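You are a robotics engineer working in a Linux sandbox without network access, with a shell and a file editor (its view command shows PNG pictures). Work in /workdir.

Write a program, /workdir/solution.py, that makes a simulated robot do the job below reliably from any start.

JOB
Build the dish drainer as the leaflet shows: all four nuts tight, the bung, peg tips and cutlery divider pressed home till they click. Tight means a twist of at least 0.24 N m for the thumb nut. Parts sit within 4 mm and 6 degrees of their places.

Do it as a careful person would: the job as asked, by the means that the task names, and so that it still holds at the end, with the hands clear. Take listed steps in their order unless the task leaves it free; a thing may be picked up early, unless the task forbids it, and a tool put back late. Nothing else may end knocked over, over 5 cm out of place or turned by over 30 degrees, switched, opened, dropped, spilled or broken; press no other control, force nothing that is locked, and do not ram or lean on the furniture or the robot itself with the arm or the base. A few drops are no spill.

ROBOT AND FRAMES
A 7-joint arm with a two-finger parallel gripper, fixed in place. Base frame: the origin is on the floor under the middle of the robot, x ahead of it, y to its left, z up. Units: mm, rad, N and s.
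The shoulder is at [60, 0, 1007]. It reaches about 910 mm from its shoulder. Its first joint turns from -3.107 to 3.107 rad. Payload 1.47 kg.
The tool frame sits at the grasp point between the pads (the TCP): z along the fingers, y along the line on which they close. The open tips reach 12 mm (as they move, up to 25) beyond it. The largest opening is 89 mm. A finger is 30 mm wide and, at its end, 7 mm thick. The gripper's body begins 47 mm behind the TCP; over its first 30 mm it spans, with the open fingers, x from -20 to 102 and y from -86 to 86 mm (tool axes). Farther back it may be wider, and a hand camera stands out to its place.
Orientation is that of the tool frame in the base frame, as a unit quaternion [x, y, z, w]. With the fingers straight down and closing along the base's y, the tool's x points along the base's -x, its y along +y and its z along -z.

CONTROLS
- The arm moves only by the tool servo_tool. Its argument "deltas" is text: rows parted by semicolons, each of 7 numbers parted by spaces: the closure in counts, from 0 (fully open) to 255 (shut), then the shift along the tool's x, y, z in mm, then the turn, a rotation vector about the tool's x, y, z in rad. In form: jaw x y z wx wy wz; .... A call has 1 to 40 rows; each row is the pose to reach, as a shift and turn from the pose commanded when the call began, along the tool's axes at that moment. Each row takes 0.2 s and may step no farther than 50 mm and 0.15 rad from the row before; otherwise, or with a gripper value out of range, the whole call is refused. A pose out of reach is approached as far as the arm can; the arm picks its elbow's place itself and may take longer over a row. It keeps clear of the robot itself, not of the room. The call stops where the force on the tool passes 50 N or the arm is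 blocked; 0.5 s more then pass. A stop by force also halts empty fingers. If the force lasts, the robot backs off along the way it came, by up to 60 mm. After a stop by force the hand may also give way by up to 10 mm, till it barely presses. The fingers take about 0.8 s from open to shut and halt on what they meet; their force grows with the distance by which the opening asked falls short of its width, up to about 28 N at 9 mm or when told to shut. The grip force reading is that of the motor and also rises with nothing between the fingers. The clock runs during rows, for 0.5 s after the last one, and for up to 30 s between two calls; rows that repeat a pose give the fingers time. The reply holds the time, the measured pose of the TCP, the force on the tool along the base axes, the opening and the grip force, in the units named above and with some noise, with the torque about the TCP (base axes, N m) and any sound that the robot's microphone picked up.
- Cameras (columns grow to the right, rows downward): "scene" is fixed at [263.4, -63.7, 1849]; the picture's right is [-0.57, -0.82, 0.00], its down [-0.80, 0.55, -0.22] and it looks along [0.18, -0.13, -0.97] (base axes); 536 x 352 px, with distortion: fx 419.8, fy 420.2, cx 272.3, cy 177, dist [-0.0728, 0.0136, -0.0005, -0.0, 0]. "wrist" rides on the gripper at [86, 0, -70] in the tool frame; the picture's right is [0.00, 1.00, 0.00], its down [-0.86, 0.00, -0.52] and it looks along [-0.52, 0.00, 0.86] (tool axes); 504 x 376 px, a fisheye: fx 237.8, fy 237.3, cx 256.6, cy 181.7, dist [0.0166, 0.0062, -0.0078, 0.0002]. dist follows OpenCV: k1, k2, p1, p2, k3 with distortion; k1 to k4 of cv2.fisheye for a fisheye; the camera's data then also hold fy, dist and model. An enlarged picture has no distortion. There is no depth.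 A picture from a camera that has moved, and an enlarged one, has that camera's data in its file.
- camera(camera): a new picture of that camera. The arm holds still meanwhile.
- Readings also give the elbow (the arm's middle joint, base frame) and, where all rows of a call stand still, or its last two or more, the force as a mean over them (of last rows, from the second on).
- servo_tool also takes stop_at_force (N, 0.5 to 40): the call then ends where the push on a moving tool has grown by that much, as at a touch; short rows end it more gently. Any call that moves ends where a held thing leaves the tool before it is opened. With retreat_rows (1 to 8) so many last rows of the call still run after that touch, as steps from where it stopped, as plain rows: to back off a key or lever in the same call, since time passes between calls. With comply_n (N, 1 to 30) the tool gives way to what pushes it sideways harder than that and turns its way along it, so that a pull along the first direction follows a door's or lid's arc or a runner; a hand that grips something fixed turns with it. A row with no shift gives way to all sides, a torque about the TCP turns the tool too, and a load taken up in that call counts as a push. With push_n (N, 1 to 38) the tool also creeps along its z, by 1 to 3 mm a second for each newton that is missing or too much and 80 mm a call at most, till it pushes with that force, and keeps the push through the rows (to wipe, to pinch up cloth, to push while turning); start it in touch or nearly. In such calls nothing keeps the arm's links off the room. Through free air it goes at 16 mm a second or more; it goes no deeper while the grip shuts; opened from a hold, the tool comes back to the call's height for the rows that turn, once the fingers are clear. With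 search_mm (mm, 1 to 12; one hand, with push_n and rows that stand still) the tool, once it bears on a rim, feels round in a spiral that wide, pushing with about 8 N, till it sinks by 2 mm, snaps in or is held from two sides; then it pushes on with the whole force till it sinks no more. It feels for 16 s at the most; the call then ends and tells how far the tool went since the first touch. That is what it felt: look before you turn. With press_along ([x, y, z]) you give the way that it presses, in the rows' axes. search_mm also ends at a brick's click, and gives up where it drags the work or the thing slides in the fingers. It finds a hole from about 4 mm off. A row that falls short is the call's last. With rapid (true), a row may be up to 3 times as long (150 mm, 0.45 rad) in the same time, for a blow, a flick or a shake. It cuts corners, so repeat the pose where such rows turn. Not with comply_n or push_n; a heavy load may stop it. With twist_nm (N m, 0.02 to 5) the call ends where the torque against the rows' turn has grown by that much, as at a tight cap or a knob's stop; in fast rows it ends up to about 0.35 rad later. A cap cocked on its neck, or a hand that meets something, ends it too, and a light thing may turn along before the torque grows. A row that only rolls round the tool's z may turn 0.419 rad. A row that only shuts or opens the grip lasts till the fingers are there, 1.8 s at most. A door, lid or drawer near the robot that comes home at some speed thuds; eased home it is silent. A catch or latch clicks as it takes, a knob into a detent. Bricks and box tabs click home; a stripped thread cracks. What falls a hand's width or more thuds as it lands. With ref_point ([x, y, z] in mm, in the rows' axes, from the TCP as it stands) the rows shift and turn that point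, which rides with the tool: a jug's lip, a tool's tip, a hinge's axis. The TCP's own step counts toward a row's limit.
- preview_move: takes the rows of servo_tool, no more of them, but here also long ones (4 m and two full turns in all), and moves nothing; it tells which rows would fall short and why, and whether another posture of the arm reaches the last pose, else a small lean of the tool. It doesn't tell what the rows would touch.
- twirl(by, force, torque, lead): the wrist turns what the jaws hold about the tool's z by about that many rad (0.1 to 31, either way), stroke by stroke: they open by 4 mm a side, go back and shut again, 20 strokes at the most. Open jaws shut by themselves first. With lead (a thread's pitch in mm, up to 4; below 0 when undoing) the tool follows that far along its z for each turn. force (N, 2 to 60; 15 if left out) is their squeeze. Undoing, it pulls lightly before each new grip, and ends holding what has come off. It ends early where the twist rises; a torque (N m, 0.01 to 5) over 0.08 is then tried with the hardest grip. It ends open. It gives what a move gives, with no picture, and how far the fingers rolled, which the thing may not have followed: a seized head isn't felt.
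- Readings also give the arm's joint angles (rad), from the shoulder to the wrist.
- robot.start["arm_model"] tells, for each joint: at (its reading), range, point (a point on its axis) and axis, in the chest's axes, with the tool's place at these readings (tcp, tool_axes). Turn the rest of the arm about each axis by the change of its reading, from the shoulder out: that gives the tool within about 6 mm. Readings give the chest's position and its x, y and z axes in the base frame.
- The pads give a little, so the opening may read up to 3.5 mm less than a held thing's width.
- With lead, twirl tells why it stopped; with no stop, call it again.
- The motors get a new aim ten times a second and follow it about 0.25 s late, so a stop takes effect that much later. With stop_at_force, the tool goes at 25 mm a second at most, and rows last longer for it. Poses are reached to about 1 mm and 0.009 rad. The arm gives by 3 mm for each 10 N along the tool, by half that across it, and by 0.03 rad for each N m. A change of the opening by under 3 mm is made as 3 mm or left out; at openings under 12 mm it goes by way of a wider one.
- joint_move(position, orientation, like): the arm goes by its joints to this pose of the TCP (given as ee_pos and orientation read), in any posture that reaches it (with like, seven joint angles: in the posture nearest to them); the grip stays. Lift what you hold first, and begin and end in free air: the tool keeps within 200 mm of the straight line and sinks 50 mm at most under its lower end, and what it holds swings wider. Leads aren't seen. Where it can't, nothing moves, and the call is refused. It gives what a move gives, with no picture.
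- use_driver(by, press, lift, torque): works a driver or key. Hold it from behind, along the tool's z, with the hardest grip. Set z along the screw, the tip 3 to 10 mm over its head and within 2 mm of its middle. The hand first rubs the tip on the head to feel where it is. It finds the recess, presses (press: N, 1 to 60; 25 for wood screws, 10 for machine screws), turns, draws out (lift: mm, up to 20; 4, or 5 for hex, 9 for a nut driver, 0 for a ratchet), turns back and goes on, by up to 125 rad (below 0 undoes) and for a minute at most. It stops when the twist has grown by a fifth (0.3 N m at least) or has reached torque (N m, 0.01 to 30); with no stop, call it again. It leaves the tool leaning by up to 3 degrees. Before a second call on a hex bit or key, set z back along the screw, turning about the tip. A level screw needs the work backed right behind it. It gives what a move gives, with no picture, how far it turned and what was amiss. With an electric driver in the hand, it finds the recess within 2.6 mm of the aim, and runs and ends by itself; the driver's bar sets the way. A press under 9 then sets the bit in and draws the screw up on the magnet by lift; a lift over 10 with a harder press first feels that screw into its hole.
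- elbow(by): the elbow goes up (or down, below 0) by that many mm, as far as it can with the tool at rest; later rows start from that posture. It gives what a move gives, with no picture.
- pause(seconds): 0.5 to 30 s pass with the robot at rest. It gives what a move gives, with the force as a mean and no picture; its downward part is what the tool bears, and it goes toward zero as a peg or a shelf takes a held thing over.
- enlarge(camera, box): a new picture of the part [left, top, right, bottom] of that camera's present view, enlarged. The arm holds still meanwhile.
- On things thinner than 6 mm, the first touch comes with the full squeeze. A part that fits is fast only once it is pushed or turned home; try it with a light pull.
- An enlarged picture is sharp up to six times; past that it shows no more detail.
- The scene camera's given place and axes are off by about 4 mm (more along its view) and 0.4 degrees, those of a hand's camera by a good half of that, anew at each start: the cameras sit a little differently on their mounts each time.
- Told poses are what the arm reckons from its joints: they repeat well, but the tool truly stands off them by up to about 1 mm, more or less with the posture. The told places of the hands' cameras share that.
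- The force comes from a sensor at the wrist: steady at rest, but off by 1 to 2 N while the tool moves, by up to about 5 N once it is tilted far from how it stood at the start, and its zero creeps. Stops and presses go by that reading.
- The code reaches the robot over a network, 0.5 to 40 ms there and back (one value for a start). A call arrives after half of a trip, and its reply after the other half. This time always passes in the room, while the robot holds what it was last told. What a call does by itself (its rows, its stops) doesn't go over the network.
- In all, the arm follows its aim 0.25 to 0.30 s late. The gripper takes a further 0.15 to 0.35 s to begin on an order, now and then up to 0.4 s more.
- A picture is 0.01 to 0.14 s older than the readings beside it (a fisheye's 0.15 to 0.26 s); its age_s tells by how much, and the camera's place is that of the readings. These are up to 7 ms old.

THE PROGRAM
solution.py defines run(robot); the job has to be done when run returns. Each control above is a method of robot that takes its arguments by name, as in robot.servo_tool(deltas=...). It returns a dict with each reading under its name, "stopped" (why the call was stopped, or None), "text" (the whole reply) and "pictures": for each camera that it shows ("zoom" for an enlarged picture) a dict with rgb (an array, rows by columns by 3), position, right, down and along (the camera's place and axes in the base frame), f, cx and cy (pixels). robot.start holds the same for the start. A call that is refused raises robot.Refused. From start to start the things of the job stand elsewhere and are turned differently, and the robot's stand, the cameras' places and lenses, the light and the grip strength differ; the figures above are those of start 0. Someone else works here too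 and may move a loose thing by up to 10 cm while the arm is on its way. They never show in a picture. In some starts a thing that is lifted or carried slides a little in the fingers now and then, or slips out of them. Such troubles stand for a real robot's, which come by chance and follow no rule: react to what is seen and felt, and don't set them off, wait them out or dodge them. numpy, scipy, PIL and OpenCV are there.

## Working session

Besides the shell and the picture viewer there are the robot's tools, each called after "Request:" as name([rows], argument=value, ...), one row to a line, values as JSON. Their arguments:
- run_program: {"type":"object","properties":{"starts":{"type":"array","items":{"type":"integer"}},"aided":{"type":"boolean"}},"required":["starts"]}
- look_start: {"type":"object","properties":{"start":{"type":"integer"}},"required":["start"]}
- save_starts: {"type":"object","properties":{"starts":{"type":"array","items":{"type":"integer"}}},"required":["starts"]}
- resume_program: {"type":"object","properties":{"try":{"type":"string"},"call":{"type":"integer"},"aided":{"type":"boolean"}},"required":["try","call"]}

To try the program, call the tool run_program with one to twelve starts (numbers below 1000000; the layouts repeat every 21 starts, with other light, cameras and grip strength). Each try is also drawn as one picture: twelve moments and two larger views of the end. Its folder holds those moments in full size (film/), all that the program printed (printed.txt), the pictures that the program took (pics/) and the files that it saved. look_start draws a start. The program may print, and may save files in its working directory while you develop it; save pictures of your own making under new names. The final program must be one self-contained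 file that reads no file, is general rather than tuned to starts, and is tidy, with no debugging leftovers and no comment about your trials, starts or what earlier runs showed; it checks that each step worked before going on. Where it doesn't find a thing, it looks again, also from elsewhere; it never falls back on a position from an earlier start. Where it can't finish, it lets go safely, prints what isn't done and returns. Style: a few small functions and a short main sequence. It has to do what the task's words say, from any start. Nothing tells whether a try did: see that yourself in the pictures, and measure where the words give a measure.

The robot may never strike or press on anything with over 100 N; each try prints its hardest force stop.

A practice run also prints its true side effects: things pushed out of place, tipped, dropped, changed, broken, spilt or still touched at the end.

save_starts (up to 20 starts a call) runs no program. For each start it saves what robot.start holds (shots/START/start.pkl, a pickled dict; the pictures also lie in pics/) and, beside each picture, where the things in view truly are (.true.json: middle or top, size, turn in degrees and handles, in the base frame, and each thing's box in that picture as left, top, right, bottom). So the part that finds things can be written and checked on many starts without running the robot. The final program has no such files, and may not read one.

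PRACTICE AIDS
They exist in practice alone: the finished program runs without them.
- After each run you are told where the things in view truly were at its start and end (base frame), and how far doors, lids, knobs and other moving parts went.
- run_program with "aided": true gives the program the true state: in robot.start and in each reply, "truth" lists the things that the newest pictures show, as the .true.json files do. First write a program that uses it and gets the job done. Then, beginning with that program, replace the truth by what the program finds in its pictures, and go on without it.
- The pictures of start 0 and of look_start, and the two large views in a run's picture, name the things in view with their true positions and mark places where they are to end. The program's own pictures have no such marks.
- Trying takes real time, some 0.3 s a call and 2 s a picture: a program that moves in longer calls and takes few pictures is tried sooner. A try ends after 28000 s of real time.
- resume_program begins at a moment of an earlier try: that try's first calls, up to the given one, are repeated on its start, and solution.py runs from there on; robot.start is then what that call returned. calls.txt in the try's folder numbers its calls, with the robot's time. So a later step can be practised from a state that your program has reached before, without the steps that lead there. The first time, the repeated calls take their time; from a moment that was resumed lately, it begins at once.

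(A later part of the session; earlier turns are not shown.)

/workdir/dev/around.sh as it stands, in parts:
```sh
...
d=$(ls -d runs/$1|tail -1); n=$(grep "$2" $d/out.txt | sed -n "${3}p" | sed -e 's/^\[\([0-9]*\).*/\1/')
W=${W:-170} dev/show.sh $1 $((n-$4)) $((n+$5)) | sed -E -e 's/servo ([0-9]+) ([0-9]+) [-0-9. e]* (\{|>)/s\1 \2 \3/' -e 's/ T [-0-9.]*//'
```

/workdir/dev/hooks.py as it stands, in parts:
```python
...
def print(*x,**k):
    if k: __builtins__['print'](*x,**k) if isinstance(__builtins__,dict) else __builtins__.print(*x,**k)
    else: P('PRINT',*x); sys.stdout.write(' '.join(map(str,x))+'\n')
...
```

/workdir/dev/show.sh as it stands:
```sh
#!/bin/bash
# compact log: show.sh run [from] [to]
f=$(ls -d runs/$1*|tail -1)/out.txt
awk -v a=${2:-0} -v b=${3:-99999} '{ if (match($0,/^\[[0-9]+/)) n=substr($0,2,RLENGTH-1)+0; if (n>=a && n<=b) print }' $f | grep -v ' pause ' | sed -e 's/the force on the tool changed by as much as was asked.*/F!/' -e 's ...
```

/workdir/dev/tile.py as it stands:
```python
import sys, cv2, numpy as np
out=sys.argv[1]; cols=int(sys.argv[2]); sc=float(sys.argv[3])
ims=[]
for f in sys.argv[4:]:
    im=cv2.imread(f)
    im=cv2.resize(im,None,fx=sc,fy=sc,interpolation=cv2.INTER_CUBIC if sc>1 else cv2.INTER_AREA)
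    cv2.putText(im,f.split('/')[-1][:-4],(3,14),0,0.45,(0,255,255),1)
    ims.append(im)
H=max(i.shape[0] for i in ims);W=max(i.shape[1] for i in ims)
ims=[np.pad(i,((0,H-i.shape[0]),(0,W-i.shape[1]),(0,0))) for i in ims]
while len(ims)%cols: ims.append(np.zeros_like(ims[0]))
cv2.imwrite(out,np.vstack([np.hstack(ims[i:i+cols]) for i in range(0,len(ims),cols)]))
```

```bash
cd /workdir; cat > dev/scores.py <<'E'
import re,glob,sys,collections,numpy as np
D=collections.defaultdict(list)
for f in sorted(sum((glob.glob(f'/workdir/runs/{p}*/out.txt') for p in sys.argv[1:]),[])):
    last='?'
    for l in open(f):
        m=re.search(r'STATE step \d+ (\w+)',l)
        if m: last=m[1]
        m=re.search(r'fit (\w+) (\S+) \[(\d+)\] (\S+) at .* d \[(.*?)\] \[(.*?)\]',l)
        if m and m[1] not in('sight_held','calibrate'): D[m[1],m[2] if m[2]!='?' else last].append((float(m[4]),f.split('/')[-2][1:].replace('_start','s')+':'+m[3],np.array(m[5].split(),float),np.array(m[6].split(),float)))
for k,v in sorted(D.items()):
    v.sort(key=lambda t:t[0]); d=np.array([t[2] for t in v]); r=np.array([t[3] for t in v])
    print(k[0][:10],k[1],len(v),'med %.2f'%v[len(v)//2][0],' '.join('%.2f@%s'%t[:2] for t in v[:3]),'| dxy95 %.1f'%np.percentile(np.hypot(d[:,0],d[:,1]),95),'dz %.1f..%.1f'%(np.percentile(d[:,2],2),np.percentile(d[:,2],98)),'rot %.1f'%np.abs(r).max())
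E
python3 dev/scores.py 018 020; grep -h TWIST runs/020*/out.txt | awk '{print $4}' | sort | uniq -c | tr '\n' ' '; grep -c 'stop_at_force.: 4' runs/020*/out.txt | tr '\n' ' '; grep 'sight_fixture BASE' runs/020_start9/out.txt | awk '{print $1,$8,$9,$10}' | tr '\n' ';'
```

```text
inspect BUNG 15 med 0.86 0.84@20s17:15 0.85@18s6:17 0.85@18s8:15 | dxy95 0.4 dz -0.6..0.2 rot 0.2
inspect CUP 6 med 0.92 0.90@18s6:149 0.92@20s13:149 0.92@20s14:147 | dxy95 0.8 dz -0.8..-0.1 rot 0.2
inspect DIVIDER 6 med 0.81 0.59@20s15:158 0.78@20s8:156 0.81@18s4:154 | dxy95 1.3 dz -0.5..0.4 rot 0.5
inspect HOOP 57 med 0.79 0.12@20s18:98 0.72@20s8:81 0.73@20s8:97 | dxy95 0.4 dz -0.6..0.8 rot 3.2
inspect NUT 52 med 0.67 0.61@20s8:36 0.63@20s8:50 0.63@20s8:57 | dxy95 0.7 dz -0.7..0.4 rot 0.7
inspect PEG 27 med 0.84 0.81@18s4:111 0.81@20s13:121 0.81@20s17:109 | dxy95 0.5 dz -0.9..0.4 rot 0.3
inspect RAIL 27 med 0.88 0.49@20s9:33 0.83@18s0:30 0.86@20s13:21 | dxy95 0.5 dz -1.1..1.1 rot 2.9
inspect TIP 25 med 0.88 0.24@20s5:130 0.81@20s17:132 0.84@20s8:135 | dxy95 1.0 dz -3.5..2.0 rot 1.2
sight BUNG 15 med 0.85 0.77@20s17:10 0.78@20s13:10 0.82@18s6:12 | dxy95 3.3 dz 0.0..-0.0 rot 0.0
sight CUP 6 med 0.95 0.94@20s13:144 0.95@18s4:142 0.95@20s14:142 | dxy95 0.6 dz 0.0..-0.0 rot 0.0
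sight DIVIDER 6 med 0.87 0.85@20s13:151 0.86@20s14:149 0.86@20s8:151 | dxy95 0.8 dz 0.0..0.0 rot 1.4
sight HOOP 60 med 0.83 0.73@18s6:92 0.77@18s6:84 0.77@20s13:84 | dxy95 0.9 dz 0.0..-0.0 rot 6.2
sight NUT 55 med 0.79 0.03@20s17:36 0.04@20s13:36 0.05@20s8:29 | dxy95 1.2 dz 0.0..0.0 rot 0.0
sight PEG 27 med 0.83 0.71@20s17:112 0.76@20s8:108 0.76@20s8:116 | dxy95 1.2 dz -0.0..0.0 rot 0.6
sight RAIL 36 med 0.95 0.71@20s16:23 0.86@18s0:26 0.91@20s15:17 | dxy95 0.6 dz 0.0..0.0 rot 0.1
sight TIP 25 med 0.90 0.80@20s13:137 0.83@20s14:128 0.84@20s13:130 | dxy95 0.6 dz 0.0..0.0 rot 0.0
sight_fixt BASE 231 med 0.77 0.02@20s16:24 0.14@20s16:21 0.47@20s16:34 | dxy95 1.6 dz -0.4..1.7 rot 1.7
sight_fixt HOLDER 87 med 0.89 0.74@20s14:56 0.77@20s18:56 0.78@20s17:58 | dxy95 2.3 dz 0.6..1.7 rot 0.2
sight_seat bung 15 med 0.76 0.69@20s17:14 0.72@20s8:14 0.73@18s8:14 | dxy95 0.5 dz 0.0..0.0 rot 0.0
sight_seat cup 6 med 0.72 0.67@20s14:146 0.67@20s8:148 0.69@18s6:148 | dxy95 0.7 dz 0.0..-0.0 rot 0.0
sight_seat divider 6 med 0.88 0.83@18s6:155 0.86@20s13:155 0.88@20s14:153 | dxy95 1.3 dz 0.0..-0.0 rot 0.0
sight_seat hoop 61 med 0.75 0.51@20s13:96 0.51@20s17:100 0.54@18s4:94 | dxy95 1.0 dz 0.0..-0.0 rot 0.2
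sight_seat nut 57 med 0.90 0.72@20s9:39 0.81@20s8:35 0.82@20s13:33 | dxy95 0.7 dz 0.0..0.0 rot 0.0
sight_seat peg 27 med 0.79 0.70@18s6:120 0.71@20s8:112 0.73@18s6:112 | dxy95 0.8 dz 0.0..0.0 rot 0.0
sight_seat tip 25 med 0.82 0.72@20s17:138 0.74@20s8:134 0.75@18s6:134 | dxy95 1.0 dz 0.0..-0.0 rot 0.4
      8 0.34       8 0.35       8 0.36       6 0.37       2 0.38       4 0.39       2 0.41       2 0.42 runs/020_start10/out.txt:1 runs/020_start12/out.txt:1 runs/020_start13/out.txt:1 runs/020_start14/out.txt:1 runs/020_start15/out.txt:2 runs/020_start16/out.txt:1 runs/020_start17/out.txt:1 runs/020_start18/out.txt:1 runs/020_start5/out.txt:2 runs/020_start7/out.txt:1 runs/020_start8/out.txt:2 runs/020_start9/out.txt:1 [47 at [527.06 319.85;[73 at [527.05 319.69;[119 at [527.16 319.87;[142 at [523.59 315.77;[151 at [523.52 315.44;[208 at [522.73 314.65;[266 at [523.02 315.28;[323 at [522.73 314.76;[383 at [522.87 315.24;[409 at [522.49 315.11;[435 at [522.27 314.65;[461 at [522.35 314.6;
```

```bash
cd /workdir; W=150 dev/show.sh 020_start9 91 135 | grep -E 'fit|chose|stop_at|PRINT|insert|stock|STATE' | sed -E 's/servo ([0-9]+) ([0-9]+) [-0-9. e]* (\{|>)/s\1 \2 \3/'; python3 dev/tile.py /tmp/t.png 3 0.9 runs/020_start9/fits/{033,039}.jpg runs/020_start15/fits/158.jpg
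```

```text
[91 142] PRINT trying again: the rail slipped out of the fingers
[105 157]    stock gone [] lack [] [24, 25, 26, 27] 5.3s
[105 157]    chose rail [277. 472. 740.] polar [555.38   0.44  -0.    -0.  ] 5.7s
[108 170]    stock gone [] lack [] [28] 0.6s
[108 170]    chose rail [277. 472. 740.] polar [555.42   0.44   0.     0.  ] 0.1s
[111 173]    fit sight RAIL [29] 0.95 at [277.09 471.79 739.9 ] d [ 0.09 -0.23 -0.  ] [-0.   -0.    0.01] 0.1s
[113 175]    s4 163 {'stop_at_force': 8} > 308.0 497.0 768.4 F -0.4 0.4 0.3 T -0.01 w 31.5
[119 184]    fit sight_fixture BASE [30] 0.83 at [527.16 319.87 740.18] d [0.11 0.19 0.28] [0.03 0.01 0.  ] 0.2s
[120 184]    fit sight_held RAIL [31] 0.64 at [469.74 268.92 799.33] d [-0.01  0.11  0.  ] [-0.04 -0.07  0.19] 0.1s
[120 184]    fit sight_held RAIL [32] 0.64 at [469.7  268.96 799.39] d [-0.06  0.15  0.06] [-0.04 -0.09  0.19] 0.2s
[122 187]    s21 255 {'stop_at_force': 6} > 442.9 298.1 809.0 F -0.4 0.2 -0.5 T -0.03 w 24.1 stopped in row 5: F!
[123 205]    inserted rail [-3.29  5.93 -1.49] [-0.17 -0.05  1.2 ]
[127 209]    fit inspect RAIL [33] 0.49 at [467.34 266.6  754.59] d [-1.43 -1.55  1.69] [-2.9  -0.52  2.22] 0.1s
[127 209] STATE step 3 nut
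[127 209]    chose nut [459. 148. 740.] polar [425.57  -0.17  -0.    -0.  ] 1.5s
[131 217]    stock gone [] lack [] [34] 0.4s
[131 217]    chose nut [459. 148. 740.] polar [425.13  -0.17  -0.     0.  ] 1.6s
[134 221]    fit sight NUT [35] 0.80 at [458.43 147.47 739.9 ] d [-0.16 -0.36 -0.  ] [ 0. -0.  0.] 0.1s
```

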